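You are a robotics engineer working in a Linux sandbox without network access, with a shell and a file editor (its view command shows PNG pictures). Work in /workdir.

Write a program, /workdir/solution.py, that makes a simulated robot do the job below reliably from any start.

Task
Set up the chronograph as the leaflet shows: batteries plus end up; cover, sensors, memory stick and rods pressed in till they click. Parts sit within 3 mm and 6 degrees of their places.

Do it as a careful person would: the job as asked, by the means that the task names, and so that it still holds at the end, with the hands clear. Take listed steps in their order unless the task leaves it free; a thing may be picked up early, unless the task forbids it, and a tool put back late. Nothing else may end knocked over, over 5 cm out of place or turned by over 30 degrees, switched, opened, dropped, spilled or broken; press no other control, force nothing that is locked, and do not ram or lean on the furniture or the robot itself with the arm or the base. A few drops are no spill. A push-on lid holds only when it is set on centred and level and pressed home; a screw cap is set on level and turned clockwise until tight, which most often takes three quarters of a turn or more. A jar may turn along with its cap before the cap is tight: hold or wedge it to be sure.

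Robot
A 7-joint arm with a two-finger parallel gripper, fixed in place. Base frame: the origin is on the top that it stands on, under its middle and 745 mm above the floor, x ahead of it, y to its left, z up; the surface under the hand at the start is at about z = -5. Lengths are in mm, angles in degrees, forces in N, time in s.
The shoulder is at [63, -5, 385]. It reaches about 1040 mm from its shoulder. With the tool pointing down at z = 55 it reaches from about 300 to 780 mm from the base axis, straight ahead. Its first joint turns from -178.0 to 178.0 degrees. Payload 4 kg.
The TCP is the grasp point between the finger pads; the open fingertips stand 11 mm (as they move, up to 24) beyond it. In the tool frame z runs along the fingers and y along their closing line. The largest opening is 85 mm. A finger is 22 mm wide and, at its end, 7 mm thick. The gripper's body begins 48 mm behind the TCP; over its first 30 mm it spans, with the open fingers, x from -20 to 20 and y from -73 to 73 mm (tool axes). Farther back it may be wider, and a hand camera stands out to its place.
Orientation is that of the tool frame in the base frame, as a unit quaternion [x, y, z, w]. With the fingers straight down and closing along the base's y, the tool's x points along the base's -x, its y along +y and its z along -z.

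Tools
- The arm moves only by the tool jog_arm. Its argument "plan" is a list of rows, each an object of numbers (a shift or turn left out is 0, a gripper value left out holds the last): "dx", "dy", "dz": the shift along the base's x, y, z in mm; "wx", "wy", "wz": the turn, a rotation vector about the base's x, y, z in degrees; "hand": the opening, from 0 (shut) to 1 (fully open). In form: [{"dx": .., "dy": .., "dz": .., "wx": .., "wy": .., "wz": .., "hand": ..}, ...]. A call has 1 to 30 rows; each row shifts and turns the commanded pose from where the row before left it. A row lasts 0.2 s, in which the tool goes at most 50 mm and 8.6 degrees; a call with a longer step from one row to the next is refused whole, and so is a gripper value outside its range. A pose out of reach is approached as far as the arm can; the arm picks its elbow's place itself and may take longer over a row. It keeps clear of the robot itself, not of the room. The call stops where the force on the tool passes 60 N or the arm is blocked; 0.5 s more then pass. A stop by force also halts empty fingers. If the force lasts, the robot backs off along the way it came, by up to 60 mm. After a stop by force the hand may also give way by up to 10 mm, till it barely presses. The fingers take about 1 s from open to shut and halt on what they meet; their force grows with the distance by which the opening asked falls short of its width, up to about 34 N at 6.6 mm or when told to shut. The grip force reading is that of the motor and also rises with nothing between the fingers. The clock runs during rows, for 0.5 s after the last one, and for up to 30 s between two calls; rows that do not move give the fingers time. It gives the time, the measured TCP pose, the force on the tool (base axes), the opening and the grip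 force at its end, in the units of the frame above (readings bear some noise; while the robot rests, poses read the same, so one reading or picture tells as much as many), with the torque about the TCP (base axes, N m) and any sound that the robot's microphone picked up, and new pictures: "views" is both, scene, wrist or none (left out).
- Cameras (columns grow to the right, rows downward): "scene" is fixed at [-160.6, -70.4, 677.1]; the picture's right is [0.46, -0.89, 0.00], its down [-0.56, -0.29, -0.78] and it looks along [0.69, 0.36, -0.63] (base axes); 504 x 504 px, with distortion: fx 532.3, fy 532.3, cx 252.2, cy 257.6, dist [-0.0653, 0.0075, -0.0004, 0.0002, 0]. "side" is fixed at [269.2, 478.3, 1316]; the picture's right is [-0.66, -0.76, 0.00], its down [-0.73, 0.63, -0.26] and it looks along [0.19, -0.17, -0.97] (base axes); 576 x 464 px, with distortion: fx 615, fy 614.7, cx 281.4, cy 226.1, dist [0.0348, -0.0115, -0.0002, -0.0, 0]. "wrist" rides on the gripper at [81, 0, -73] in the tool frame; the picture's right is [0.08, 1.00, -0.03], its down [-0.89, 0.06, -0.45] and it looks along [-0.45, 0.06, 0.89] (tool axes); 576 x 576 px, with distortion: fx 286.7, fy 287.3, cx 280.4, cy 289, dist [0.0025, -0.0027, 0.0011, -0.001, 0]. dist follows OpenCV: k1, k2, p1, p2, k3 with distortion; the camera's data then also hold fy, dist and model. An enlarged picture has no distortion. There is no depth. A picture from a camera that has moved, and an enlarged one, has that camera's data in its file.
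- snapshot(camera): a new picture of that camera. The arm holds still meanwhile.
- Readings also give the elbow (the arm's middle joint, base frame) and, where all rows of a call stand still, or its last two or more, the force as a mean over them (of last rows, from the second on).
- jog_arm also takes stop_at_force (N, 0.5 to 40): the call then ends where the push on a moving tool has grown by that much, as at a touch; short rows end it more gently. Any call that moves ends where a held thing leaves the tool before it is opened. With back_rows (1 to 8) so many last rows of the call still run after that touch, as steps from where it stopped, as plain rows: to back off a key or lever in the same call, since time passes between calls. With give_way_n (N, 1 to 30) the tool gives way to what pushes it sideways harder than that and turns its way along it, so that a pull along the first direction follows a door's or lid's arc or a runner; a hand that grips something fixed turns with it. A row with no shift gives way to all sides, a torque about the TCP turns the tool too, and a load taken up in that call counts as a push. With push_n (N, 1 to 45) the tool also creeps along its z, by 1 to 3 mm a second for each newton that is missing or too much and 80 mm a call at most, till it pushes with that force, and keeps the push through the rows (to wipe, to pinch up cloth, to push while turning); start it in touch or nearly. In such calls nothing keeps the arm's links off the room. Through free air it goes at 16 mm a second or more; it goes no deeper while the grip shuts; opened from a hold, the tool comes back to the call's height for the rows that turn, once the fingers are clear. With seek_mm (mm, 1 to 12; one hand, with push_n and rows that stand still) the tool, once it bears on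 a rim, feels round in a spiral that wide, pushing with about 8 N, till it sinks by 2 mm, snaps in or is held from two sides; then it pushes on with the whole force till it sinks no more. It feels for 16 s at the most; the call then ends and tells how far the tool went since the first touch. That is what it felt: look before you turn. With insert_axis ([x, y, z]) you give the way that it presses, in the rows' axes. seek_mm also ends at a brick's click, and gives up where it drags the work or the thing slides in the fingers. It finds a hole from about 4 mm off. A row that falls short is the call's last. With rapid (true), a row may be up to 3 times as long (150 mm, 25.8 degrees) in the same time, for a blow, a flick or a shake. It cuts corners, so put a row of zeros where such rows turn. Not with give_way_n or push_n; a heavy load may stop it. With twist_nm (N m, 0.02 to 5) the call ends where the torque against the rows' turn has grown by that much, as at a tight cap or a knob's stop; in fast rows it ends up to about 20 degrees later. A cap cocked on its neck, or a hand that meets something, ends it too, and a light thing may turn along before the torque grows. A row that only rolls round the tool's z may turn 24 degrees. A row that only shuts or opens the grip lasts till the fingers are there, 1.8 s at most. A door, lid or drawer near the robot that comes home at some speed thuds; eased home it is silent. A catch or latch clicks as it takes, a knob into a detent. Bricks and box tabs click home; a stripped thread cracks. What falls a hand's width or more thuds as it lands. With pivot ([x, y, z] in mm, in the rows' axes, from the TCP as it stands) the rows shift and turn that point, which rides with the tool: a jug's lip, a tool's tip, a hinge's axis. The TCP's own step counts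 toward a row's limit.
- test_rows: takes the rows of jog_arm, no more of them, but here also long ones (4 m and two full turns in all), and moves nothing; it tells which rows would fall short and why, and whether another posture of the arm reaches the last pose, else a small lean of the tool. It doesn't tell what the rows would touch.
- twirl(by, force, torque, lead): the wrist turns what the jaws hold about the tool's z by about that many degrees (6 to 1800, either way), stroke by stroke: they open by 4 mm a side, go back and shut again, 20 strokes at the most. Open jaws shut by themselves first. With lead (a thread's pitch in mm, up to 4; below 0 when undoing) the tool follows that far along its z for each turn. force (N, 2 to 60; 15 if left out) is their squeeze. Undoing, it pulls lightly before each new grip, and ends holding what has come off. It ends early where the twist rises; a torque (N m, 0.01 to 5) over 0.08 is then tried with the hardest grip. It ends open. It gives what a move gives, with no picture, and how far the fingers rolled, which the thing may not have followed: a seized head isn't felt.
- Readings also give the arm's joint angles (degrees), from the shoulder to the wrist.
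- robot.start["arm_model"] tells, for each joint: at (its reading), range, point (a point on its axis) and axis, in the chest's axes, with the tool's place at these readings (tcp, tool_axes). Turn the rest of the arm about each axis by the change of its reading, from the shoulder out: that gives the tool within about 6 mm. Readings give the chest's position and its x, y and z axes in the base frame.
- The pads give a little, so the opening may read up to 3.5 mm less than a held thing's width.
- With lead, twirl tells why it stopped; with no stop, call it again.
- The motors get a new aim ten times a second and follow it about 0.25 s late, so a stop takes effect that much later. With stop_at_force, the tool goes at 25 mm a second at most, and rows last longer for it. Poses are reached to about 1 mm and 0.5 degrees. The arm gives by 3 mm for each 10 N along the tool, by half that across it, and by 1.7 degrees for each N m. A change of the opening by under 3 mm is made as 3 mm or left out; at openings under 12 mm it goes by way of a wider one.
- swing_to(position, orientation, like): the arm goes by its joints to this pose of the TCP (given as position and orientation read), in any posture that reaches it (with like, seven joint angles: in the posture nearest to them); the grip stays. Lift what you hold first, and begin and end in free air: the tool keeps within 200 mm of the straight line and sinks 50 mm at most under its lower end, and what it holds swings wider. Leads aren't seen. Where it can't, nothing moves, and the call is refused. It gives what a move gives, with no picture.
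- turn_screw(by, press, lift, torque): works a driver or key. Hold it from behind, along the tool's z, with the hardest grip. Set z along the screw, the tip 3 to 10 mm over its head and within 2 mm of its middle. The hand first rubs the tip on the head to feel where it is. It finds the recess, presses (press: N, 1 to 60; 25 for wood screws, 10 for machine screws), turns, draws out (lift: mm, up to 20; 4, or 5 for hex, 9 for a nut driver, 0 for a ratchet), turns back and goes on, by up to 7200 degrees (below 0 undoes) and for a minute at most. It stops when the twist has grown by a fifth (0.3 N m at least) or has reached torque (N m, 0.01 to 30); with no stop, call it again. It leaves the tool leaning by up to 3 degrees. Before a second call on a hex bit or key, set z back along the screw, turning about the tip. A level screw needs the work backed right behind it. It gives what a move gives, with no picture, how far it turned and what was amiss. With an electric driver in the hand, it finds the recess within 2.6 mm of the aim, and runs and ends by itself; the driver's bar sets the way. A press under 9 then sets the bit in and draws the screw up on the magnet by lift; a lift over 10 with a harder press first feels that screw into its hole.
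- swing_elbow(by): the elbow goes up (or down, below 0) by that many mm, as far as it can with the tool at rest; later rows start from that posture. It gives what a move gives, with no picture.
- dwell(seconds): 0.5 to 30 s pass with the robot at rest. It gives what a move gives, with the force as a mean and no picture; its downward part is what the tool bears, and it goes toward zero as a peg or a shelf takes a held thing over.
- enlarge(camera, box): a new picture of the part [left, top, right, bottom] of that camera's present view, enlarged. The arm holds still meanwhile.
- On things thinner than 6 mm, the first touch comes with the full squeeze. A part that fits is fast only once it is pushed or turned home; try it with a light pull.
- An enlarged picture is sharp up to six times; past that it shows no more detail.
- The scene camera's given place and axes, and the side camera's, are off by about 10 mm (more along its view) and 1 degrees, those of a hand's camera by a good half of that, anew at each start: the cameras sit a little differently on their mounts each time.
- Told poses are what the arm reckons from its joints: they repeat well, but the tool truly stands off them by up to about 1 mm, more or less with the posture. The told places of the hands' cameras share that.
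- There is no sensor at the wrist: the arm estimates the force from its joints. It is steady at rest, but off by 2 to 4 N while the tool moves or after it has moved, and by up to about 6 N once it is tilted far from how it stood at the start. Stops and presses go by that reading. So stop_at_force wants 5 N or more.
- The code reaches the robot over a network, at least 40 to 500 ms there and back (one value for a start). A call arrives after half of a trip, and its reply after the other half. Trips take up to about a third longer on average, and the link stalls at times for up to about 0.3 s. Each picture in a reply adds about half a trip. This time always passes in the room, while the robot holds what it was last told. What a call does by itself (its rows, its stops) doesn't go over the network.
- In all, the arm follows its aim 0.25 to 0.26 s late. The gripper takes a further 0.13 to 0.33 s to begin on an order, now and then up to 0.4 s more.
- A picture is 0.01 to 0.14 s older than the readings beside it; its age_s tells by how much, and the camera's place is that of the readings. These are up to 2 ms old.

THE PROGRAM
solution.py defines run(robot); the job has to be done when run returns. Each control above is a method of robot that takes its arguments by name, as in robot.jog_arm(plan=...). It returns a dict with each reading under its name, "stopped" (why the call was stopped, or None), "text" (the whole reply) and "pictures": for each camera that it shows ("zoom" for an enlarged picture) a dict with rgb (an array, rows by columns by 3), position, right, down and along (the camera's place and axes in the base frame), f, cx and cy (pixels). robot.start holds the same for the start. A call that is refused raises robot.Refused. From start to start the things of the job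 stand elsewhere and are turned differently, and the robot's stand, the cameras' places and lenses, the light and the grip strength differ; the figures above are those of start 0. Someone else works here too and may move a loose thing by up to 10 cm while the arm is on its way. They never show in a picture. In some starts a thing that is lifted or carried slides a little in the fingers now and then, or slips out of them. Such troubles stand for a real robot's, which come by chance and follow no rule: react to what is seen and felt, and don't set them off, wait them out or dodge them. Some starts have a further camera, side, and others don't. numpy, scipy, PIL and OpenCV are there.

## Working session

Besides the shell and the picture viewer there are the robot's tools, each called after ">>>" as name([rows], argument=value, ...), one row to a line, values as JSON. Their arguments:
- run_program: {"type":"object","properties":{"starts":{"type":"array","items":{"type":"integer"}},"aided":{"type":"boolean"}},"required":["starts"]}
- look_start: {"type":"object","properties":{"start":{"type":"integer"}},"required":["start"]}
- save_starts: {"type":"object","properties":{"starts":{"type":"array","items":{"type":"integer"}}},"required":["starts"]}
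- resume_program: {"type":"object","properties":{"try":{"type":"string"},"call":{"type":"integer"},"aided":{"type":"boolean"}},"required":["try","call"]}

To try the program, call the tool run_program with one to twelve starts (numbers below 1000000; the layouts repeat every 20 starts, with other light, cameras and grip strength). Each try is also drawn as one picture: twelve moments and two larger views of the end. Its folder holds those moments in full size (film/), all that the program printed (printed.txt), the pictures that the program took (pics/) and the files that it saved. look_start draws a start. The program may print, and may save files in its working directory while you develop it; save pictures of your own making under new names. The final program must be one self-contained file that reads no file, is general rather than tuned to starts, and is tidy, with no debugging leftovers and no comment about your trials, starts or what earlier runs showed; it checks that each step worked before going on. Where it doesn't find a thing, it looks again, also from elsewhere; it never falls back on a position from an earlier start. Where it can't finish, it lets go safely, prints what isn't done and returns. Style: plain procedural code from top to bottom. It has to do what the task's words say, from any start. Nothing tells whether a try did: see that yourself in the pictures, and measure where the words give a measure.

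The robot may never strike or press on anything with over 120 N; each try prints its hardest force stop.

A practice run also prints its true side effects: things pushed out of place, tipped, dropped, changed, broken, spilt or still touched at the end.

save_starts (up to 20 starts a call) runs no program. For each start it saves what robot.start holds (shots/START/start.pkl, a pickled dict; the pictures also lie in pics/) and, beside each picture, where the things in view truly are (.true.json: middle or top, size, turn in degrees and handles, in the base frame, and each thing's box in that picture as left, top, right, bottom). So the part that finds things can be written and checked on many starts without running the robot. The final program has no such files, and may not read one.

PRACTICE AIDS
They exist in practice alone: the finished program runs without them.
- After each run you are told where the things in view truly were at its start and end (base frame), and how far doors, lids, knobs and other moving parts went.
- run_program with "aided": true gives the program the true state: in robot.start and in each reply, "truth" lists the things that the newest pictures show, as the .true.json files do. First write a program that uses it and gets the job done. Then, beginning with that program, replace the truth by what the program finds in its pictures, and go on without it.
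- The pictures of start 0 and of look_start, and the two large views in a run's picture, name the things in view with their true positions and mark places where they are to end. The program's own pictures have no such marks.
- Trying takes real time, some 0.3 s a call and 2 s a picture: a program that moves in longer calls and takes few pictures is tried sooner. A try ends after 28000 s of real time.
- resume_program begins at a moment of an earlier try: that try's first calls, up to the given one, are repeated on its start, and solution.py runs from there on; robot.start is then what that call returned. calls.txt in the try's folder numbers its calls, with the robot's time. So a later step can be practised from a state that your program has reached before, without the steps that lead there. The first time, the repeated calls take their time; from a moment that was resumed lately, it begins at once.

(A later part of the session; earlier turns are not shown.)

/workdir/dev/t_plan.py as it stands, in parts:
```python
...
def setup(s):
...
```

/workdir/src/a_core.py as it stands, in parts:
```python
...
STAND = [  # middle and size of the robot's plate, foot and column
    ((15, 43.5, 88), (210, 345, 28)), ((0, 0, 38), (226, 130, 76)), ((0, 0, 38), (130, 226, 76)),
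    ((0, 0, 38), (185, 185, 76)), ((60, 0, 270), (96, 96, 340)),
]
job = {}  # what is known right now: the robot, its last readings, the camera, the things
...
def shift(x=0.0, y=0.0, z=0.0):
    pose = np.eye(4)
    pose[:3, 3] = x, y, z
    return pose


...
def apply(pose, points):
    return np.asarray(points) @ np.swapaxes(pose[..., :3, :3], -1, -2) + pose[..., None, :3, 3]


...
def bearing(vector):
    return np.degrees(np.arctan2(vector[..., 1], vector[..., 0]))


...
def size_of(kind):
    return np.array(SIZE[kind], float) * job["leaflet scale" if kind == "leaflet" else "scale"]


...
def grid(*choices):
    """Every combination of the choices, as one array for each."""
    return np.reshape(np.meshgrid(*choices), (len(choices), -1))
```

```bash
cd /workdir && cat src/d_find.py src/e_work.py
```

```text
# ---------------------------------------------------------------- finding things

RED, GREEN, BLUE, YELLOW, DARK = (1, -1, 0), (-0.8, 1, -0.2), (-1, 0, 1), (0.8, 0.7, -1), (-0.7, -0.3, 0)
PATCHES = {  # what catches the eye on a thing: its colour, radius and place, and how sure that place is
    "base": [(RED, 9, (140, 0, 18), 16), (GREEN, 9, (-140, 0, 18), 16)],
    "leaflet": [(DARK, 40, (101.5, -114.5, 1), 35)],
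    "block": [(YELLOW, 9, (27.5, -82.5, 29), 10), (DARK, 7, (27.5, 27.5, 12), 8)],
    "screen": [(DARK, 4.5, (0, 38, 7), 6)], "cover": [(DARK, 28, (0, 0, 0), 28)],
    "green sensor": [(GREEN, 19, (0, 0, 0), 12)], "red sensor": [(RED, 19, (0, 0, 0), 12)],
    "battery": [(BLUE, 8, (0, 0, -8), 8)], "stick": [(YELLOW, 9, (0, 0, 6), 10)], "rod": [(DARK, 5, (0, 0, 63), 8)],
}
SURE = 0.36  # the merit from which on a close look counts as proof


def patches(picture, colour, radius):
    """The pixels at which round patches of that colour stand out most, each with its contrast."""
    eye = camera(picture)
    shrink = max(1.0, radius * picture["f"] * -eye[2, 2] / (eye[2, 3] - job["table"]) / 4)
    small = cv2.resize(picture["tone"] @ np.float32(colour), None, None, 1 / shrink, 1 / shrink, cv2.INTER_AREA)
    small = cv2.GaussianBlur(small, (0, 0), 1.6)
    ring = [np.pad(small, 9, "edge")[9 + int(v):, 9 + int(u):][:len(small), :small.shape[1]]
            for u, v in circle(0, 0, 0, 17, 12)[:, :2]]
    contrast = cv2.GaussianBlur(small - np.sort(ring, axis=0)[8], (0, 0), 1.2)
    rows, columns = np.nonzero((contrast == cv2.dilate(contrast, np.ones((9, 9)))) & (contrast > 0.1))
    found = [(contrast[v, u], (np.array([u, v]) + 0.5) * shrink - 0.5) for v, u in zip(rows, columns)]
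    return sorted(found, key=lambda patch: -patch[0])[:40]


def rests(kind, fallen):
    """The poses in which a thing can rest on the level z = 0, but for its turn about z."""
    turns = [turn("x", 54 if kind == "leaflet" else 0)]
    if fallen:
        turns += [turn("y", 90)] + ([] if kind in ("battery", "rod", "screen") else [turn("x", 90), turn("x", 180)])
    return [shift(z=np.abs(rest[2, :3]) @ size_of(kind) / 2) @ rest for rest in turns]


def level_at(point):
    """The height of what a thing dropped there comes to lie on."""
    for thing in things("base", "block"):
        half = size_of(thing["kind"]) / 2
        if np.all(np.abs(apply(np.linalg.inv(thing["pose"]), point)[0, :2]) < half[:2]):
            return thing["pose"][2, 3] + half[2]
    return job["table"]


def leads(pictures, kind, patch, fallen):
    """Where such a patch shows, the most striking first, each with the pose that puts the patch at the origin."""
    colour, radius, place, span = patch
    seen = [(contrast, pixel, picture) for picture in pictures for contrast, pixel in patches(picture, colour, radius)]
    seen.sort(key=lambda one: -one[0])
    found = []
    for rest in rests(kind, fallen):
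        anchor, kept = apply(scaled(kind, rest), place)[0], []
        for _, pixel, picture in seen:
            level = level_at(at_height(picture, pixel, job["table"] + 30 + anchor[2])) if fallen else job["table"]
            point = at_height(picture, pixel, level + anchor[2])
            twins = [length(gap(other["told"], picture["told"])) for other, at, _ in kept if length(at - point) < span + 6]
            fresh = len(twins) < 2 and all(apart > 20 for apart in twins)
            if fresh and length(point[:2]) < 1100 and in_view(picture, point[None])[0]:
                kept.append((picture, point, shift(*-anchor) @ rest))
                if len(kept) > 6 + len(pictures):
                    break
        found += kept
    return found


def examine(picture, thing, poses, span, slack=(8, 8, 0, 0, 0, 8)):
    """The best fit near these poses, and its merit: about 0.5 or more where the thing is there."""
    tries = sorted((slide(picture, thing, pose, span) for pose in poses), key=lambda one: -one[0])
    spans = [width for width in (9, 6, 4) if width < span / 2] + [3, 2, 1.2, 0.8]
    fits = [refine([picture], thing, pose, slack, spans) for _, pose in tries[:2]]
    merits = [share * slide(picture, thing, pose, 0.7)[0] * colour_suits(picture, thing, pose) for pose, share in fits]
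    return max(merits), fits[np.argmax(merits)][0]


def colour_suits(picture, thing, pose):
    """Whether a battery is blue at its minus end, and a sensor of its own colour."""
    kind, pose = thing["kind"], scaled(thing["kind"], pose)
    if kind not in ("battery", "green sensor", "red sensor"):
        return True
    facing = 7 * unit(apply(np.linalg.inv(pose), camera(picture)[:3, 3])[0, :2])
    points = apply(pose, [(*facing, z) for z in (-20, -16, -12, -8, -4, 0, 4)])
    points = points[in_view(picture, points, thing)]
    if not len(points):
        return thing["on"] is not None
    return np.median(sample(picture["tone"], project(picture, points)) @ PATCHES[kind][0][0]) > 0.1 + 0.3 * ("red" in kind)


def candidates(pictures, kind, fallen=False, height_slack=0):
    """Poses at which the pictures may show such a thing, as (merit, pose, picture), the best first."""
    found, kept = [], []
    for patch in PATCHES[kind]:
        for picture, point, rest in leads(pictures, kind, patch, fallen):
            across = length((np.abs(rest[:3, :3]) @ size_of(kind))[:2])
            count = 1 if kind in ROUND and rest[2, 2] > 0.9 else int(np.clip(across / 2, 25, 75))
            poses = shift(*point) @ turn("z", np.arange(count) * 360 / count) @ rest
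            found.append(examine(picture, {"kind": kind, "on": None}, poses, patch[3], (8, 8, height_slack, 0, 0, 8))
                         + (picture,))
    for one in sorted(found, key=lambda one: -one[0]):
        if one[0] > 0.18 and all(length(gap(one[1], other[1])[:3]) > 25 for other in kept):
            kept.append(one)
    return kept


# ---------------------------------------------------------------- looking about

def survey(again=False):
    """Pictures of the whole table from high above; again, from other places than at first."""
    places = [(-80, 320), (-48, 380), (-16, 430), (16, 430), (48, 430), (80, 400)]
    if again:
        places = [(-100, 290), (-64, 270), (-32, 340), (0, 470), (32, 330), (64, 460)]
    pictures = []
    for azimuth, out in places[::1 if job["joints"][0] < 10 else -1]:
        if go_to_one((shift(*SHOULDER[:2]) @ turn("z", azimuth) @ shift(out, 0, 440) @ downward(90, 26))[None]):
            width = job["lens"]["rgb"].shape[1]
            pictures += [take(width * np.array([left, 0.12, left + 0.5, 0.62])) for left in (0, 0.25, 0.5)]
    return pictures


def look_at(point, radius, earlier=()):
    """A list with one picture of a place, from where it shows well and otherwise than in the earlier pictures."""
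    heading, tilt, distance = grid(np.arange(0, 360, 30), (-15, 0, 12), (370, 480, 620))
    poses = viewing(point, heading, tilt, distance)
    eyes = (poses @ job["mount"])[:, :3, 3]
    cost = np.where(poses[:, 2, 3] > 225, distance / 250 + np.abs(tilt) / 30, np.inf)
    for spot in point + np.vstack([circle(0, 0, 0, 0.7 * radius, 6)[:, :3], np.zeros(3)]):
        cost += 0.8 * ~unhidden(eyes, spot[None])
    for picture in earlier:
        cost += 5 * (length(unit(eyes - point) - unit(camera(picture)[:3, 3] - point)) < 0.3)
    return [zoom(point, radius)] if go_to_one(poses, cost) else []


def search(pictures, kind, fallen=False):
    """The pose of a thing that the pictures hint at and a closer look bears out, or None."""
    for _, pose, _ in candidates(pictures, kind, fallen)[:3]:
        close = []
        for _ in range(2):
            close += look_at(pose[:3, 3], length(size_of(kind)) / 2 + 35, close)
            for merit, found, _ in candidates(close[-1:], kind, fallen)[:1]:
                if merit > SURE:
                    return found
    return None


def search_about(point, kind, fallen=False):
    """Looks for a thing round the place where it was, then all over the table."""
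    near = look_at(point, length(size_of(kind)) / 2 + 140)
    near += look_at(point, length(size_of(kind)) / 2 + 220, near)
    pose = search(near, kind, fallen)
    for again in (False, True):
        if pose is None:
            pose = search(survey(again), kind, fallen)
    return pose


def add(kind, pose, on=None, depth=0.0):
    """Makes a thing known; on is what it stands in, depth how deep."""
    job["things"].append({"kind": kind, "pose": pose, "on": on, "depth": depth})
    job["ground"] += [apply(pose, [side * size_of(kind)[0] / 2, 0, 0])[0, :2] for side in (-1, 1)]
    job["area"] = ConvexHull(job["ground"]).equations
    return job["things"][-1]


def forget(thing):
    job["things"] = [other for other in job["things"] if other is not thing]


def add_unscaled(pictures, kind, scale):
    """Finds a thing of unknown scale, which follows from its standing on the table."""
    for merit, pose, picture in candidates(pictures, kind, height_slack=25)[:1]:
        if merit > 0.3:
            eye = camera(picture)[:3, 3]
            factor = (eye[2] - job["table"]) / (eye[2] - pose[2, 3] + rests(kind, False)[0][2, 3])
            job[scale] *= factor
            return add(kind, shift(*(factor - 1) * (pose[:3, 3] - eye)) @ pose)
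    return None


def views_of_base(base):
    """Close pictures of the base with the hand turned and tilted in many ways."""
    pictures, top = [], apply(scaled("base", base["pose"]), [0, 0, 18])[0]
    for heading, tilt, distance in ((130, 8, 290), (60, 20, 300), (0, 0, 290), (-60, 35, 310), (-130, 8, 290)):
        aside, lean, back = grid((0, -20, 20), (0, -10, 10, -20), (0, 50, 100))
        poses = viewing(top, bearing(top - SHOULDER) + heading + aside, tilt + lean, distance + back)
        if go_to_one(poses, np.abs(aside) / 20 + np.abs(lean) / 10 + back / 50):
            pictures.append(zoom(top, 185))
    return pictures


def calibrate(base, pictures):
    """Finds the camera's true place on the hand, the kit's scale and the table's height from views of the base."""
    sightings = []
    for picture in pictures:
        pose = slide(picture, base, slide(picture, base, base["pose"], 30)[1], 10)[1]
        pose, share = refine([picture], base, pose, (10, 10, 25, 2, 2, 3), (8, 6, 4, 3, 2, 1.2, 0.8))
        edges = seen_edges(picture, base, np.linalg.inv(camera(picture)) @ scaled("base", pose))
        if share > 0.6 and len(edges["points"]) > 0.45 * edges["total"]:
            sightings.append((picture, edges))
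    if len(sightings) < 5:
        return False
    slack = np.array([5, 5, 12, 0.7, 0.7, 0.7, 15, 15, 15, 0, 0, 3, 0.05])

    def misses(numbers):
        x, rows = numbers * slack, [numbers]
        pose = scaled("base", moved(base["pose"], x[6:12])) @ stretch(1 + x[12])
        for picture, edges in sightings:
            view = np.linalg.inv(camera(picture) @ nudge(x)) @ pose
            miss = pixels(picture, apply(view, edges["points"])) - edges["places"]
            rows.append(0.2 * (miss / edges["density"][:, None]).ravel())
        return np.concatenate(rows)

    best = least_squares(misses, np.zeros(len(slack))).x * slack
    job["camera fix"] = job["camera fix"] @ nudge(best)
    job["scale"] *= 1 + best[12]
    base["pose"] = moved(base["pose"], best[6:12])
    job["table"] = base["pose"][2, 3] - size_of("base")[2] / 2
    return True


def take_stock():
    """Finds the base, the leaflet and the parts. Gives what is missing, if anything."""
    pictures = []
    for again in (False, True):
        pictures += survey(again)
        job["things"] = []
        base, leaflet = add_unscaled(pictures, "base", "scale"), add_unscaled(pictures, "leaflet", "leaflet scale")
        if base and leaflet and calibrate(base, pictures + views_of_base(base)):
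            break
    else:
        return "base" if leaflet else "leaflet"
    forget(leaflet)
    if not add_unscaled(pictures, "leaflet", "leaflet scale"):
        job["things"].append(leaflet)
    for kind in ["green sensor", "red sensor", "block", "screen", "screen", "cover"] + ["battery"] * 3:
        pose = search(pictures, kind)
        for again in (True, False):
            if pose is None:
                pictures = survey(again)
                pose = search(pictures, kind, fallen=kind != "block" and not again)
        if pose is None:
            return kind
        thing = add(kind, pose)
        for inside, x, y, depth in IN_BLOCK * (kind == "block"):
            place = np.array([x, y, 12 - depth + SIZE[inside][2] / 2]) * job["scale"]
            add(inside, pose @ shift(*place), thing, depth * job["scale"])
    return None


# ---------------------------------------------------------------- choosing a grip
# A grip is the tool's pose in the part's frame.

def alike(kind):
    """The turns that leave a part looking the same."""
    return turn("z", np.arange(0, 360, 15 if kind in ROUND else 180))


def seat_pose(kind, seat):
    place = np.array([*seat, STEPS[kind]["foot"] - 18 + SIZE[kind][2] / 2]) * job["scale"]
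    return things("base")[0]["pose"] @ shift(*place)


def way_in(kind, mark):
    """How far above its seat a part is when its foot is level with the rim, or with what it passes over."""
    return (STEPS[kind][mark] - STEPS[kind]["foot"]) * job["scale"]


def taking_ways(part, tools):
    lifted = shift(z=part["depth"] + 8) @ tools
    return np.stack([tools @ shift(z=-65), tools, lifted, lifted @ shift(z=-40)], axis=1)


def setting_ways(tools, height):
    above = shift(z=height + 12) @ tools
    return np.stack([above @ shift(z=-35), above, tools, tools @ shift(z=-60)], axis=1)


def grips(part, rough):
    """The grips that suit a part as it rests. Rough ones serve only to fetch it out of a tight place:
    they are shallow, may lie off its middle, and may be askew so that the closing fingers turn it."""
    kind, size, turns = part["kind"], size_of(part["kind"]), alike(part["kind"])
    upright = part["pose"][2, 2] > 0.9
    boxy = rough and upright and kind not in ROUND and not part["on"]
    hold = size[2] - 9 if boxy else STEPS[kind]["hold"] * job["scale"]
    level = part["pose"][2, 3] - np.abs(part["pose"][2, :3]) @ size / 2
    inset = min(7.0, (size[2] - hold) / 2)
    for side in (90,) if kind == "screen" else (0, 90) if "sensor" in kind or not upright else (0,):
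        width, long = size[:2] if side else size[1::-1]
        ends = (0, long / 2 - 12, 12 - long / 2) if boxy and long > 60 else (0,)
        for tilt, end, skew in grid((0, 10, -10, 20, -20, 30, -30, 40, -40, 48, 56), ends,
                                    (0, 14, -14, 27, -27) if boxy else (0,)).T:
            cos, sin = np.abs(turn("z", tilt)[:2, 0])
            height = hold + inset * cos + (3 if boxy else 11) * sin - size[2] / 2 if upright else size[2] / 8
            spot = turn("z", side) @ shift(end, 0, height)
            hand = downward(0, tilt) @ shift(z=inset - fingertip(min(width, 85)))
            tools = part["pose"] @ turns @ spot @ hand
            usable = (np.abs(tools[:, 2, 1]) < 0.1) & (tools[:, 2, 2] < -0.5) & (width < 70)
            if usable.any():
                tool = tools[usable][0]
                lowest = apply(tool, [(x, 0, fingertip(width)) for x in (-11, 11)])[:, 2].min()
                hand = hand @ shift(z=max(0.0, level + 1.6 - lowest) / tool[2, 2])
                cos, sin = np.abs(turn("z", skew)[:2, 0])
                yield {"cost": abs(tilt) / 15 + (tilt / 25) ** 2 + abs(end) / 30 + (skew / 12) ** 2,
                       "aim": spot @ turn("z", skew) @ hand, "in hand": np.linalg.inv(spot @ hand), "width": width,
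                       "opening": (width + 22 * sin) / cos + (6 if rough else 12), "turns": turns[usable]}


def plans(part, seat):
    """Ways to take a part, the best first: those that let it go straight to its seat, then rough ones."""
    kind, found = part["kind"], []
    for rough in (False, True):
        for plan in grips(part, rough) if len(found) < 3 else ():
            ways = taking_ways(part, part["pose"] @ plan["turns"] @ plan["aim"])
            costs, joints = way_costs(ways, plan["opening"], [part], carried_balls(kind, plan["in hand"]))
            plan.update(cost=plan["cost"] + costs.min() + 5 * rough, costs=costs, joints=joints, rough=rough)
            if not rough and np.isfinite(plan["cost"]):
                tools = seat_pose(kind, seat) @ alike(kind) @ plan["aim"]
                plan["cost"] += way_costs(setting_ways(tools, way_in(kind, "over")), plan["width"] + 9, [part])[0].min()
            found += [plan] * bool(np.isfinite(plan["cost"]))
    return sorted(found, key=lambda plan: plan["cost"])


def free_spots(part):
    """Poses of a part standing on the table within easy reach, with room all round."""
    out, azimuth = grid(np.arange(300, 701, 40), np.arange(-90, 91, 5))
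    spots = shift(*SHOULDER[:2], job["table"]) @ turn("z", azimuth)
    spots[:, :3, 3] += out[:, None] * spots[:, :3, 0]
    room = 40 - (spots[:, :2, 3] @ job["area"][:, :2].T + job["area"][:, 2]).max(-1)
    for other in job["things"]:
        if other is not part:
            flat = shift(*other["pose"][:3, 3]) @ turn("z", bearing(other["pose"][:, 0]))
            half = np.abs(flat[:3, :3].T @ other["pose"][:3, :3]) @ size_of(other["kind"]) / 2
            beyond = (np.abs(apply(np.linalg.inv(flat), spots[:, :3, 3])) - half)[:, :2]
            room = np.minimum(room, length(np.maximum(beyond, 0)))
    size = size_of(part["kind"])
    room -= length(size[:2]) / 2
    cost = np.maximum(0, 50 - room) / 8 + np.abs(out - 480) / 150 + length(spots[:, :3, 3] - part["pose"][:3, 3]) / 300
    best = [index for index in np.argsort(cost)[:6] if room[index] > 8]
    return (spots[best, None] @ turn("z", np.arange(0, 360, 30)) @ shift(z=size[2] / 2)).reshape(-1, 4, 4)
```

```bash
cd /workdir && cat dev/hooks.py dev/dbg.py dev/exp1.py dev/t_plan.py dev/t_cal.py build.py par.sh view.py
```

```text
# ======== development hooks
import pickle as _pk, time as _tm, re as _re
np.set_printoptions(precision=2,suppress=True,linewidth=170)
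NAMES={'chronograph base':'base','chronograph parts block':'block','chronograph leaflet':'leaflet','battery':'battery','battery cover':'cover','green sensor':'green sensor','red sensor':'red sensor','memory stick':'stick','screen rod':'rod','light screen':'screen'}
DBG={'n':0,'pics':[],'f':None,'truth':None,'tag':''}
def log(*a):
    if DBG['f'] is None: DBG['f']=open('log.txt','w')
    print(*a,file=DBG['f'],flush=True)
class _Spy:
    def __init__(s,r): s.r=r; s.start=r.start; s.Refused=r.Refused
    def __getattr__(s,name):
        def call(**kw):
            try: r=getattr(s.r,name)(**kw)
            except s.Refused as e:
                log('   REFUSED',name,str(e)[:300],np.array(kw.get('like',0)),np.array(kw.get('position',0))); raise
            DBG['n']+=1
            if r.get('truth'): DBG['truth']=r['truth']
            if 'position' in r:
                std=('time_s','position','orientation','contact_force','mean force','torque','gripper_width','grasp_force','joint','elbow','chest')
                ex=[l[:200] for l in r['text'].split('\n') if not l.startswith(std)]
                ex=[_re.sub('; the commanded pose.*','',l).replace('the force on the tool changed by as much as was asked','touch') for l in ex]
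                o={k:v for k,v in kw.items() if k not in('plan','position','orientation','like','insert_axis')}
                if 'plan' in kw: o['d']=[round(sum(x.get(k,0) for x in kw['plan']),1) for k in('dx','dy','dz')]
                log('  #%d %.0fs'%(DBG['n'],r['time_s']),name[:5],*[f'{k}={v}' for k,v in o.items()],'->',r['position'],'F',r['contact_force'],'w',r['gripper_width'],*(['q',np.round(r['joint angles']).astype(int)] if name=='swing_to' else []),*ex)
            return r
        return call
_take=take
def take(box):
    import inspect
    p=_take(box)
    tag='/'.join(f.function for f in inspect.stack(0)[1:4] if f.function not in('zoom','<listcomp>','w'))
    d={k:v for k,v in p.items() if k not in('tone','slopes','rgb','hand')}
    d.update(n=DBG['n'],tag=tag,truth=DBG['truth'],state=_pk.loads(_pk.dumps({k:v for k,v in job.items() if k not in('robot','lens','survey','grip picture')})))
    p['n']=DBG['n']
    DBG['pics'].append(d); log('  #%d pic'%DBG['n'],tag)
    return p
_run=run
def run(robot):
    t=_tm.time()
    try: _run(_Spy(robot))
    finally:
        _pk.dump(DBG['pics'],open('log.pkl','wb')); log('real',round(_tm.time()-t),'cpu',round(_tm.process_time()))
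import pickle,sys,glob,os
sys.path.insert(0,'/workdir')
for f in sorted(glob.glob('/workdir/src/*.py')): exec(compile(open(f).read(),f,'exec'))
from mont import mont
np.set_printoptions(precision=2,suppress=True,linewidth=170)
NAMES={'chronograph base':'base','chronograph parts block':'block','chronograph leaflet':'leaflet','battery':'battery','battery cover':'cover','green sensor':'green sensor','red sensor':'red sensor','memory stick':'stick','screen rod':'rod','light screen':'screen'}
def prep(p):
    p=dict(p); p['told']=told_camera(p); p.setdefault('hand',[]); p['tone']=np.log(p['rgb'].astype(np.float32)+14); return p
def draw(pic,items,gain=1.5):
    im=(255*(pic['rgb'][:,:,::-1]/255.)**(1/gain)).astype(np.uint8).copy()
    for th,pose in items:
        e=seen_edges(pic,th,np.linalg.inv(camera(pic))@scaled(th['kind'],pose))
        for q in e['places']: cv2.circle(im,tuple((q*16).astype(int)),20,(255,0,255),-1,cv2.LINE_AA,4)
    return im
def load(r):
    d=sorted(glob.glob(f'/workdir/runs/*{r}'))[-1]
    L=pickle.load(open(d+'/log.pkl','rb')); F=sorted(glob.glob(d+'/pics/*_zoom.png'),key=lambda f:int(os.path.basename(f).split('_')[0]))
    F=F[len(F)-len(L):] if len(F)>len(L) else F
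    for p,f in zip(L,F): p['file']=f
    return {p['n']:p for p in L}
def use(p):
    p=dict(p); p['rgb']=cv2.imread(p['file'])[:,:,::-1].copy(); job.update(pickle.loads(pickle.dumps(p['state'])))
    p=prep(p); p['hand']=hand_boxes(); return p
def true_things(L):
    T={}
    for p in L.values():
        if p['tag'].startswith('survey'):
            for t in p['truth']:
                if t['name'] in NAMES: T[(t['name'],tuple(t['centre']))]=t
    out=[]
    for t in T.values():
        k=NAMES[t['name']]; pose=shift(*t['centre'])@turn('z',t['yaw'])
        if any(o['kind']==k and length(o['pose'][:3,3]-pose[:3,3])<5 for o in out): continue
        if k=='leaflet': pose=pose@turn('x',54)
        out.append({'kind':k,'pose':pose,'t':t})
    return out
def begin(robot):
    job.update({"robot": robot, "clicks": 0, "held": None, "things": [], "scale": 1.0, "table": -5.0, "area": None,
                "camera fix": np.eye(4), "lens": robot.start["pictures"]["wrist"]})
    note(robot.start)
    job["mount"] = np.linalg.inv(job["tool"]) @ told_camera(job["lens"])

def survey_pictures():
    pictures=[]
    for azimuth in (-55,-20,15,50,80)[::1 if job['joints'][0]<10 else -1]:
        pose=shift(*SHOULDER[:2])@turn('z',azimuth)@shift(420,0,440)@downward(90,26)
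        if go_to_one(pose[None]):
            pictures.append(take([0,0,576,576]))
            for x in (0,144,288): pictures.append(take([x,70,x+288,358]))
    return pictures

def calibrate(base):
    pictures=[]
    top=apply(scaled('base',base['pose']),[0,0,18])[0]
    out=bearing(top-SHOULDER)
    for heading,tilt,distance in ((130,8,270),(60,26,430),(0,0,230),(-60,35,260),(-130,8,270)):
        h,t,d=np.array(np.meshgrid([0,-20,20],[0,-10,10,-20],[0,50,100])).reshape(3,-1)
        if go_to_one(viewing(top,out+heading+h,tilt+t,distance+d),abs(h)/20+abs(t)/10+d/50):
            pictures.append(zoom(top,175))
    own=[]
    for p in pictures:
        sc,T=slide(p,base,base['pose'],12)
        T,sh=refine([p],base,T,(8,8,12,1,1,3),(6,4,2,1.2))
        log('cal view',round(sc,2),round(sh,2),gap(base['pose'],T))
    def views(x): return [np.linalg.inv(camera(p)@nudge(x[:6]))@scaled('base',moved(base['pose'],x[6:12]))@stretch(1+x[12]) for p in pictures]
    x,sh,n=fit(pictures,base,views,(5,5,5,.6,.6,.6,10,10,10,0,0,3,.04),(8,6,4,3,2,1.2,.8,.8))
    log('CAL',x,x[12]*100,sh,n)
    job['camera fix']=job['camera fix']@nudge(x[:6]); job['scale']*=1+x[12]; base['pose']=moved(base['pose'],x[6:12])
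    job['table']=base['pose'][2,3]-18*job['scale']; log('table',job['table'],'scale',job['scale'])

LOW={'battery':34,'cover':10,'green sensor':19,'red sensor':19,'stick':24,'rod':104,'screen':2.5}
ACROSS={'battery':(0,),'cover':(0,),'green sensor':(0,90),'red sensor':(0,90),'stick':(0,),'rod':(0,),'screen':(90,)}
def plan(part,goal,out,depth):
    kind=part['kind']; size=size_of(kind); best=(np.inf,)
    sym=turn('z',np.arange(0,360,15 if kind in('battery','rod') else 180))
    for tilt in (0,10,-10,20,-20,30,-30,40,48):
        own=abs(tilt)/15+(tilt/25)**2
        if own>best[0]: continue
        for a in ACROSS[kind]:
            w=size[0 if a else 1]; t=np.radians(tilt)
            inset=min(7,(size[2]-LOW[kind]*job['scale'])/2)
            h=LOW[kind]*job['scale']+inset*np.cos(t)+11*abs(np.sin(t))-size[2]/2
            G=shift(z=h)@downward(a,tilt)@shift(z=inset-fingertip(w))
            A=part['pose']@sym@G; B=goal@sym@G
            c1,q1=way_costs(np.stack([A@shift(z=-65),A,shift(z=out+8)@A,shift(z=out+8)@A@shift(z=-40)],1),w+14,[part])
            c2,q2=way_costs(np.stack([shift(z=depth+10)@B@shift(z=-40),shift(z=depth+10)@B,B,B@shift(z=-55)],1),w+10,[part])
            i,j=c1.argmin(),c2.argmin()
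            if own+c1[i]+c2[j]<best[0]: best=(own+c1[i]+c2[j],tilt,w,G,sym[i],q1[i],sym[j],q2[j])
    return best
def creep(pose,back):
    for d in back:
        glide(d@pose,step=6 if d is back[0] else 2,rest=2)
    log('creep err',gap(back[-1]@pose,job['tool']))
def do(part,seat,out,rim):
    base=things('base')[0]; kind=part['kind']; s=job['scale']; size=size_of(kind)
    at=lambda: base['pose']@shift(seat[0]*s,seat[1]*s,(seat[2]-18)*s+size[2]/2)
    depth=(rim-seat[2])*s
    P=plan(part,at(),out,depth)
    if len(P)<2: log('NO PLAN',kind); return
    c,tilt,w,G,s1,q1,s2,q2=P; log('==',kind,round(c,2),tilt,q1,q2)
    set_opening(w+14); part['pose']=part['pose']@s1
    if not travel(part['pose']@G@shift(z=-65),q1): log('NO WAY'); return
    pic=zoom(apply(part['pose'],[0,0,45 if kind=='rod' else 0])[0],35 if kind=='rod' else length(size)/2+8)
    sc,T=slide(pic,part,part['pose'],5); T,sh=refine([pic],part,T); log('seen',round(sc,2),round(sh,2),gap(part['pose'],T)); part['pose']=T
    A=T@G; up=-A[:3,2]
    creep(A,[shift(*up*22),shift(*up*6),np.eye(4)])
    set_opening(0); job['held']=part; job['in hand']=np.linalg.inv(job['tool'])@T; job['in hand'][1,3]=0
    def inhand():
        T0=job['tool']@job['in hand']
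        pic=zoom(T0[:3,3],length(size)/2+3); T0=job['tool']@job['in hand']
        c=shift(*job['in hand'][:3,3])
        x,sh,n=fit([pic],part,lambda x:[np.linalg.inv(camera(pic))@scaled(kind,job['tool']@moved(job['in hand'],x))],(1,1,1,.2,1,.5),(2,1.2,.8,.6))
        log('inhand',x,round(sh,2),n)
    inhand()
    glide(shift(z=out+8)@job['tool'],step=6); glide(job['tool']@shift(z=-40))
    inhand()
    if not travel(shift(z=depth+10)@at()@s2@G@shift(z=-40),q2): log('NO WAY 2'); return 1
    inhand()
    pics=[zoom(base['pose'][:3,3],170),zoom(apply(scaled('base',base['pose']),[seat[0],seat[1],18])[0],60)]
    T,sh=refine(pics,base,base['pose'],(3,3,.01,0,0,1)); log('base',round(sh,2),gap(base['pose'],T)); base['pose']=T
    T,sh=refine(pics[1:],base,base['pose'],(3,3,.01,0,0,.05),(1,.6)); log('base',round(sh,2),gap(base['pose'],T)); base['pose']=T
    B=at()@s2@np.linalg.inv(job['in hand'])
    creep(B,[shift(z=depth+12),shift(z=depth+6),shift(z=depth+2)])
    f0=job['force']
    glide(shift(z=-8)@B,step=1.5,rest=0,stop_at_force=7); log('touch',gap(B,job['tool']),'depth',round(depth,1))
    if gap(B,job['tool'])[2]>depth-2.5:
        jog([np.zeros(6)]*5,push_n=12,seek_mm=3,insert_axis=[0,0,-1]); log('seek',gap(B,job['tool']))
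    if kind not in('battery','screen'):
        for f in (15,25,38):
            n=job['clicks']
            jog([np.zeros(6)]*8,push_n=f,insert_axis=[0,0,-1]); log('push',gap(B,job['tool']))
            if job['clicks']>n: break
    for _ in range(4):
        f=job['force'][2]-f0[2]
        if f<4: break
        glide(shift(z=f/2.6)@job['tool'],step=4)
    log('bottom nominal',((job['tool']@job['in hand'])[2,3]-size[2]/2-job['table'])/s)
    set_opening(w+10); part['pose']=job['tool']@job['in hand']; job['held']=None
    glide(job['tool']@shift(z=-65),step=10)
    pic=zoom(apply(part['pose'],[0,0,45 if kind=='rod' else 0])[0],35 if kind=='rod' else length(size)/2+8)
    log('truth',[(t['centre'],t['tilt'],t['foot_top_z']) for t in DBG['truth'] if NAMES.get(t['name'])==kind and length(t['centre']-part['pose'][:3,3])<30])
def run(robot):
    begin(robot)
    T={}
    def add(L):
        for t in L:
            if t['name'] in NAMES: T[(t['name'],tuple(t['centre']))]=t
    glide(shift(z=90)@job['tool'],step=40)
    survey_pictures()
    for p in DBG['pics']: add(p['truth'])
    for t in T.values():
        k=NAMES[t['name']]; pose=shift(*t['centre'])@turn('z',t['yaw'])
        if k=='leaflet': pose=pose@turn('x',54)
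        if k=='base': job['scale']=t['size'][0]/300; job['table']=t['foot_top_z'][0]; pose[2,3]=job['table']+18*job['scale']
        job['things'].append({'kind':k,'pose':pose})
    log('n things',len(job['things']),job['scale'],job['table'])
    calibrate(things('base')[0])
    for th in job['things']:
        if th['kind'] not in('leaflet','base'): th['pose'][2,3]=job['table']+size_of(th['kind'])[2]/2+{'rod':4,'stick':12}.get(th['kind'],0)*job['scale']
    todo=[(b,(x,22,12),0,41) for b,x in zip(things('battery'),(-30,0,30))]+[(things('cover')[0],(0,22,36),0,62)]
    todo+=[(things('green sensor')[0],(-115,0,22),0,36),(things('red sensor')[0],(115,0,22),0,36),(things('stick')[0],(55,-30,24),12,36)]
    todo+=[(b,(x,y,12),20,36) for b,(x,y) in zip(things('rod'),((-115,-38),(-115,38),(115,-38),(115,38)))]
    todo+=[(b,(x,0,140),0,158) for b,x in zip(things('screen'),(-115,115))]
    for a in todo:
        if do(*a): break
exec(open('/workdir/dev/dbg.py').read())
import time
def setup(s):
    L=load(f'start{s}'); T=true_things(L); job.update(L[max(L)]['state']); job.update(pickle.load(open(f'/tmp/cal{s}.pkl','rb')))
    job.update({'things':[],'ground':[np.zeros(2)],'leaflet scale':1.03,'held':None})
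    g=lambda k:[t for t in T if t['kind']==k]
    if not g('leaflet'): T.append({'kind':'leaflet','pose':shift(498,563,125)@turn('z',-1)@turn('x',54)})
    r=np.array([t['pose'][:3,3] for t in g('rod')]); st=g('stick')[0]['pose'][:3,3]; d=length((r-st)[:,:2]); 
    P=shift(*r.mean(0)[:2],job['table']+12*job['scale'])@turn('z',bearing(r[d.argmax()]-r[d.argmin()])-90)@shift(27.5*job['scale'])
    blk=add('block',P)
    for t in T:
        k=t['kind']
        if k=='block': continue
        if k!='leaflet': t['pose'][2,3]=job['table']+size_of(k)[2]/2+{'rod':4,'stick':12}.get(k,0)*job['scale']
        add(k,t['pose'],blk if k in('rod','stick') else None,{'rod':20,'stick':12}.get(k,0))
if __name__=='__main__':
  for s in eval(sys.argv[1]):
    setup(s); o=[]; t0=time.time()
    for kind,step in STEPS.items():
        for seat in sorted(step['seats'],key=lambda seat:length(seat_pose(kind,seat)[:2,3]-SHOULDER[:2])):
            part=max([t for t in things(kind) if t['on'] is not things('base')[0]],key=lambda t:abs(length(t['pose'][:2,3]-SHOULDER[:2])-450))
            P=plans(part,seat_pose(kind,seat)@alike(kind),way_in(kind,'over'))
            if not P: o.append(kind[:3]+' NONE')
            else:
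                g=P[0]['aim']; tilt=round(np.degrees(np.arcsin(g[2,0])))
                if P[0]['cost']>3.5: o.append(f"{kind[:3]} t{tilt} c{P[0]['cost']:.1f} n{len(P)}"+(f" ROUGH at{g[:3,3].round()} op{P[0]['opening']:.0f} spots{free_spots(part)[:1,:2,3].round()} q{P[0]['joints'][P[0]['costs'].argmin()].round()}" if P[0]['rough'] else ''))
            part['pose']=seat_pose(kind,seat); part['on']=things('base')[0]
    print(s,'; '.join(o),round(time.time()-t0),flush=True)
exec(open('/workdir/dev/dbg.py').read())
rng=np.random.default_rng(0)
for s in eval(sys.argv[1]):
    L=load(f'start{s}'); T=true_things(L)
    cal=[use(p) for p in L.values() if p['tag'].startswith('calib')]
    pics=[use(p) for p in L.values() if p['tag'].startswith('survey') and p['f']>400]
    job['leaflet scale']=1
    tb=[t for t in T if t['kind']=='base'][0]; base={'kind':'base','pose':moved(tb['pose'],rng.normal(size=6)*[7,7,3,0,0,.7])}; job['scale']=tb['t']['size'][0]/300*(1+rng.normal()*.02)
    n=calibrate(base,pics+cal); E=[]
    for p in pics:
        for t in T:
            if t['kind'] in('screen','red sensor','green sensor') and in_view(p,t['pose'][None,:3,3])[0]:
                sc,P=slide(p,t,t['pose'],12); P,sh=refine([p],t,P)
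                if sh>.7: E.append(length(gap(t['pose'],P)[:2]))
    print(s,n,gap(np.eye(4),job['camera fix']),'base',gap(tb['pose'],base['pose'])[[0,1,5]],'len err %.2f'%(job['scale']*300-tb['t']['size'][0]),'table err %.2f'%(job['table']-tb['t']['foot_top_z'][0]),'res %.1f %.1f'%(np.mean(E),max(E)),flush=True)
    pickle.dump({k:job[k] for k in('camera fix','scale','table')},open(f'/tmp/cal{s}.pkl','wb'))
import sys,glob
open('solution.py','w').write((''.join(open(f).read() for f in sorted(glob.glob('src/*.py'))+[f'dev/{a}.py' for a in sys.argv[1:]])).rstrip()+'\n')
compile(open('solution.py').read(),'solution.py','exec')
export OMP_NUM_THREADS=1 OPENBLAS_NUM_THREADS=1; f=$1; shift
(python3 $f "range(20,30)" "$@" > /tmp/o1 2>&1 & python3 $f "range(30,40)" "$@" > /tmp/o2 2>&1; wait); cat /tmp/o1 /tmp/o2
import sys
exec(open('/workdir/dev/dbg.py').read())
if os.path.exists('/tmp/m.jpg'): os.remove('/tmp/m.jpg')
kw={}; ims=[]
for a in sys.argv[1:]:
    if '=' in a: k,v=a.split('='); kw[k]=eval(v)
    elif not a.isdigit(): L=load(a); name=a
    else:
        im=cv2.imread(L[int(a)]['file']); cv2.putText(im,name+' '+a,(3,20),0,0.7,(0,255,255),2); ims.append(im)
mont(ims,'/tmp/m.jpg',**{**dict(cols=4,size=400,gain=1.5),**kw})
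```

View /workdir/start0/pics/000_scene.png

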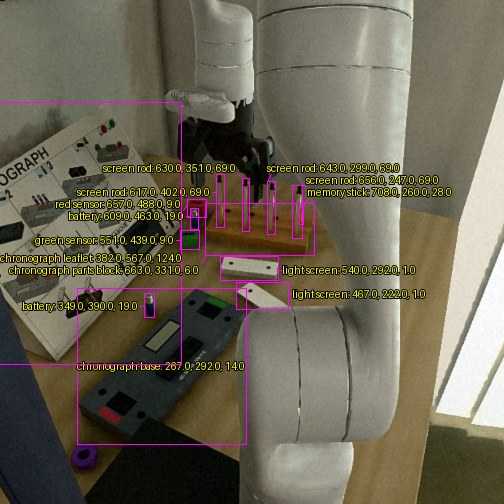

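```bash
cd /workdir && sed -i "s/plans(part,seat_pose(kind,seat)@alike(kind),way_in(kind,'over'))/plans(part,seat)/" dev/t_plan.py && ls /tmp/cal*.pkl | wc -l; time bash par.sh dev/t_plan.py
```

```text
20
20  3
21 gre t30 c4.9 n11 4
22 cov t-30 c12.0 n48 ROUGH at[42.  2. 27.] op45 spots[[ 342. -103.]] q[-62.  47. -15. 134.   1.  28. -22.] 4
23 gre NONE 4
24 cov NONE 4
25  3
26 cov t-30 c4.9 n6 3
27  4
28 scr t0 c5.1 n55 ROUGH at[-0.  0. 20.] op47 spots[[399.  30.]] q[ 2. 52.  0. 89.  0. 39. 77.] 4
29 bat t-30 c4.0 n6; red t-40 c5.9 n4 3
30 bat t40 c5.9 n4 3
31 cov t-30 c10.6 n50 ROUGH at[ 9. -2. 29.] op50 spots[] q[ 64.  46.  15. 134.   1.  29.  22.]; sti t-20 c3.7 n4 4
32 scr t0 c6.8 n26 ROUGH at[-0.  0. 20.] op47 spots[[474.  73.]] q[ 31.  47.   0. 105.   0.  28.  52.] 4
33  3
34 scr t0 c6.6 n79 ROUGH at[ 0. 46. 20.] op47 spots[[520.   0.]] q[26. 51.  0. 91.  0. 38. 54.] 4
35 bat t-30 c4.1 n6; red t-30 c4.2 n9 3
36 red t40 c6.1 n3 3
37  3
38 cov t-30 c4.0 n7; scr t-20 c4.0 n5 3
39 scr t-20 c3.6 n7 3
real	0m37.307s
user	1m9.944s
sys	0m1.209s
```

```bash
cd /workdir && grep -h -i -E "heard" runs/007_start0/log.txt | head -12; sed -n 1,70p runs/007_start0/log.txt | tail -42
```

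```text
  #156 246s jog_a push_n=15 d=[0.0, 0.0, 0.0] -> [378.2, 284.9, 59.5] F [-4.2, -2.5, 14.7] w 29.2 heard: snap
  #158 250s jog_a push_n=38 d=[0.0, 0.0, 0.0] -> [378.5, 285.8, 53.6] F [-12.2, -7.7, 36.1] w 29.2 heard: pop
  #161 254s jog_a d=[0, 0, 0] -> [378.3, 285.5, 53.5] F [-2.2, 0.4, -1.0] w 38.8 heard: snap
  #185 296s jog_a push_n=15 d=[0.0, 0.0, 0.0] -> [159.6, 298.8, 63.7] F [-3.9, -2.4, 14.8] w 34.8 heard: snap
  #214 347s jog_a push_n=15 d=[0.0, 0.0, 0.0] -> [215.0, 324.1, 67.7] F [-2.9, -3.0, 15.0] w 8.8 heard: snap
  #245 414s jog_a push_n=38 d=[0.0, 0.0, 0.0] -> [383.4, 325.9, 99.5] F [-1.3, -10.0, 38.9] w 11.2 heard: snap
  #272 458s jog_a push_n=25 d=[0.0, 0.0, 0.0] -> [376.5, 249.2, 126.9] F [-5.3, -3.0, 22.1] w 11.2 heard: snap
  #302 509s jog_a push_n=38 d=[0.0, 0.0, 0.0] -> [159.1, 337.8, 99.3] F [-1.8, -3.5, 30.6] w 11.2 heard: snap
  #328 554s jog_a push_n=25 d=[0.0, 0.0, 0.0] -> [153.7, 263.1, 124.5] F [-1.9, -2.5, 21.6] w 11.6 heard: snap
  #28 23s swing -> [254.2, 272.7, 201.6] F [-1.5, -0.2, 1.0] w 85.2 q [ 37  27 -16 118   2  41 132]
  #29 pic calibrate/run
  #30 26s swing -> [257.5, 245.7, 357.4] F [-2.4, -0.8, 0.7] w 85.2 q [ 22   3  -4 120 -30  61 105]
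  #31 pic calibrate/run
  #32 32s swing -> [266.3, 318.1, 161.3] F [-1.6, -2.2, 0.1] w 85.2 q [ 56  32   0 118   0  30  -1]
  #33 pic calibrate/run
  #34 36s swing -> [202.1, 485.1, 177.6] F [-1.2, -0.1, 1.7] w 85.2 q [ 71  34  -6 123 -55  -9   7]
  #35 40s swing -> [205.2, 314.5, 178.7] F [-0.8, -0.8, 2.0] w 85.2 q [  84   36  -16  128 -116  -50   20]
  #36 pic calibrate/run
  #37 45s swing -> [178.3, 500.7, 194.1] F [-2.3, -0.1, -0.1] w 85.2 q [ 70  32  -8 121 -48  -4 -64]
  #38 50s swing -> [287.7, 281.9, 201.5] F [-1.2, 1.6, -0.1] w 85.2 q [  57   28    2  114    7   43 -137]
  #39 pic calibrate/run
cal view 0.74 0.98 [-2.21  3.45  0.87  0.43  0.29  0.55]
cal view 0.76 0.96 [ 3.7   3.19  1.46  0.35 -0.27  0.4 ]
cal view 0.74 0.99 [ 3.15 -0.57  0.55 -0.04 -0.37  0.62]
cal view 0.74 1.0 [ 0.49 -4.01  1.52 -0.42  0.13  0.3 ]
cal view 0.74 0.99 [-3.69 -2.67  0.76 -0.13  0.5   0.55]
CAL [-1.48  1.54  0.42  0.07 -0.49  0.14 -0.46 -0.15  0.4   0.    0.    0.25  0.  ] 0.051878798938085745 0.9856687898089171 1857
table -4.6056821811555295 scale 0.9705032243496994
== battery 0.16 0 [14.24 65.27  0.   49.91  0.   64.83 -0.24] [ 48.76  32.74   0.   123.07   0.    24.18   7.49]
  #40 52s jog_a d=[0, 0, 0] -> [288.0, 282.4, 201.3] F [-0.5, 1.4, 0.3] w 28.0
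  #41 60s swing -> [706.0, 165.4, 207.2] F [-0.9, 1.3, 1.0] w 28.0 q [14 60 -1 45  1 75 -1]
  #42 61s swing -> [706.2, 164.8, 116.7] F [-2.2, -0.1, 1.7] w 28.0 q [14 66 -1 50  1 65 -1]
  #43 pic do/run
seen 0.57 0.93 [ 0.16  0.36 -0.    0.    0.    0.  ]
  #44 64s jog_a d=[0.1, 0.5, -42.1] -> [705.9, 165.7, 74.7] F [-0.6, 0.1, -0.3] w 28.0
  #45 67s jog_a d=[0.3, -0.3, -16.2] -> [706.1, 165.5, 59.2] F [-0.6, -0.4, -0.7] w 28.0
  #46 68s jog_a d=[0.1, -0.1, -6.7] -> [705.8, 166.3, 52.1] F [-1.1, 0.2, -0.1] w 28.0
creep err [-0.36  0.94 -0.45 -0.33 -0.16  0.01]
  #47 70s jog_a d=[0, 0, 0] -> [705.9, 166.3, 52.1] F [-1.1, 0.2, 0.0] w 13.6
  #48 pic inhand/do
inhand [-0.74 -0.02  0.01 -0.03  0.92  0.  ] 0.83 44
  #49 71s jog_a d=[0.0, 0.0, 8.0] -> [706.1, 166.0, 60.2] F [0.7, -2.1, -0.9] w 13.6
  #50 73s jog_a d=[-0.1, 0.2, 40.0] -> [706.0, 166.1, 100.0] F [-3.1, 1.7, 0.5] w 13.6
  #51 pic inhand/do
inhand [-0.67  0.07 -0.12 -0.05  0.54  0.  ] 0.91 48
  #52 75s swing -> [705.6, 166.2, 248.9] F [-1.6, -1.2, -0.3] w 13.6 q [14 58 -1 41  1 81 -1]
  #53 79s swing -> [294.0, 268.2, 182.2] F [-2.2, 1.0, 1.6] w 13.6 q [ 48  27  -2 121   1  31   6]
  #54 80s swing -> [293.8, 268.5, 141.9] F [-3.4, 1.1, -0.2] w 13.6 q [ 48  33  -1 123   2  24   6]
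  #55 pic inhand/do
inhand [-0.97 -0.05  0.18 -0.04  0.78  0.  ] 0.92 49
  #56 pic do/run
```

```bash
cd /workdir && cat > dev/t_map.py <<'E'
__name__='x'
exec(open('/workdir/dev/t_plan.py').read())
def mapim(title=''):
    im=np.full((760,760,3),255,np.uint8); k=0.5
    P=lambda p:tuple(np.int32(np.array([380-p[1]*k,600-p[0]*k])))
    def box(pose,size,c):
        pts=apply(pose,grid([-.5,.5],[-.5,.5],[-.5,.5]).T*size)
        cv2.polylines(im,[cv2.convexHull(np.array([P(p) for p in pts]))],True,c,1,cv2.LINE_AA)
    for m,s in STAND: box(shift(*m),np.array(s),(150,150,150))
    C={'base':(0,0,0),'block':(0,100,200),'leaflet':(200,0,200),'battery':(255,0,0),'cover':(100,0,0),'green sensor':(0,180,0),'red sensor':(0,0,255),'screen':(180,180,0)}
    for t in job['things']: box(t['pose'],size_of(t['kind']),C.get(t['kind'],(90,90,90)))
    cv2.putText(im,title,(5,25),0,0.8,(0,0,0),2); return im
if len(sys.argv)>1 and sys.argv[0].endswith('t_map.py'):
    ims=[]
    for s in eval(sys.argv[1]):
        setup(s); ims.append(mapim(str(s)))
        for t in job['things']:
            if t['kind'] in sys.argv[2:]: print(s,t['kind'],t['pose'][:3,3],round(bearing(t['pose'][:,0])))
    cv2.imwrite('/tmp/m.png',np.vstack([np.hstack(ims[i:i+2]) for i in range(0,len(ims),2)]))
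E
python3 dev/t_map.py "[23,24,31,22]" cover "green sensor" leaflet
```

```text
23 green sensor [776.    52.    10.72] 13
23 cover [422.  -78.   11.2] -71
23 leaflet [581. 197. 125.] -31
24 green sensor [ 470.  -293.    10.4] -101
24 cover [156.   114.    10.92] -96
24 leaflet [567. -17. 126.] -81
31 green sensor [ 373.   -377.     10.48] -1
31 cover [188.    57.    11.01] -92
31 leaflet [528.  51. 123.] -79
22 green sensor [609.   -12.    11.36] 139
22 cover [179.   -13.    11.83] -84
22 leaflet [596. 272. 125.] -33
```

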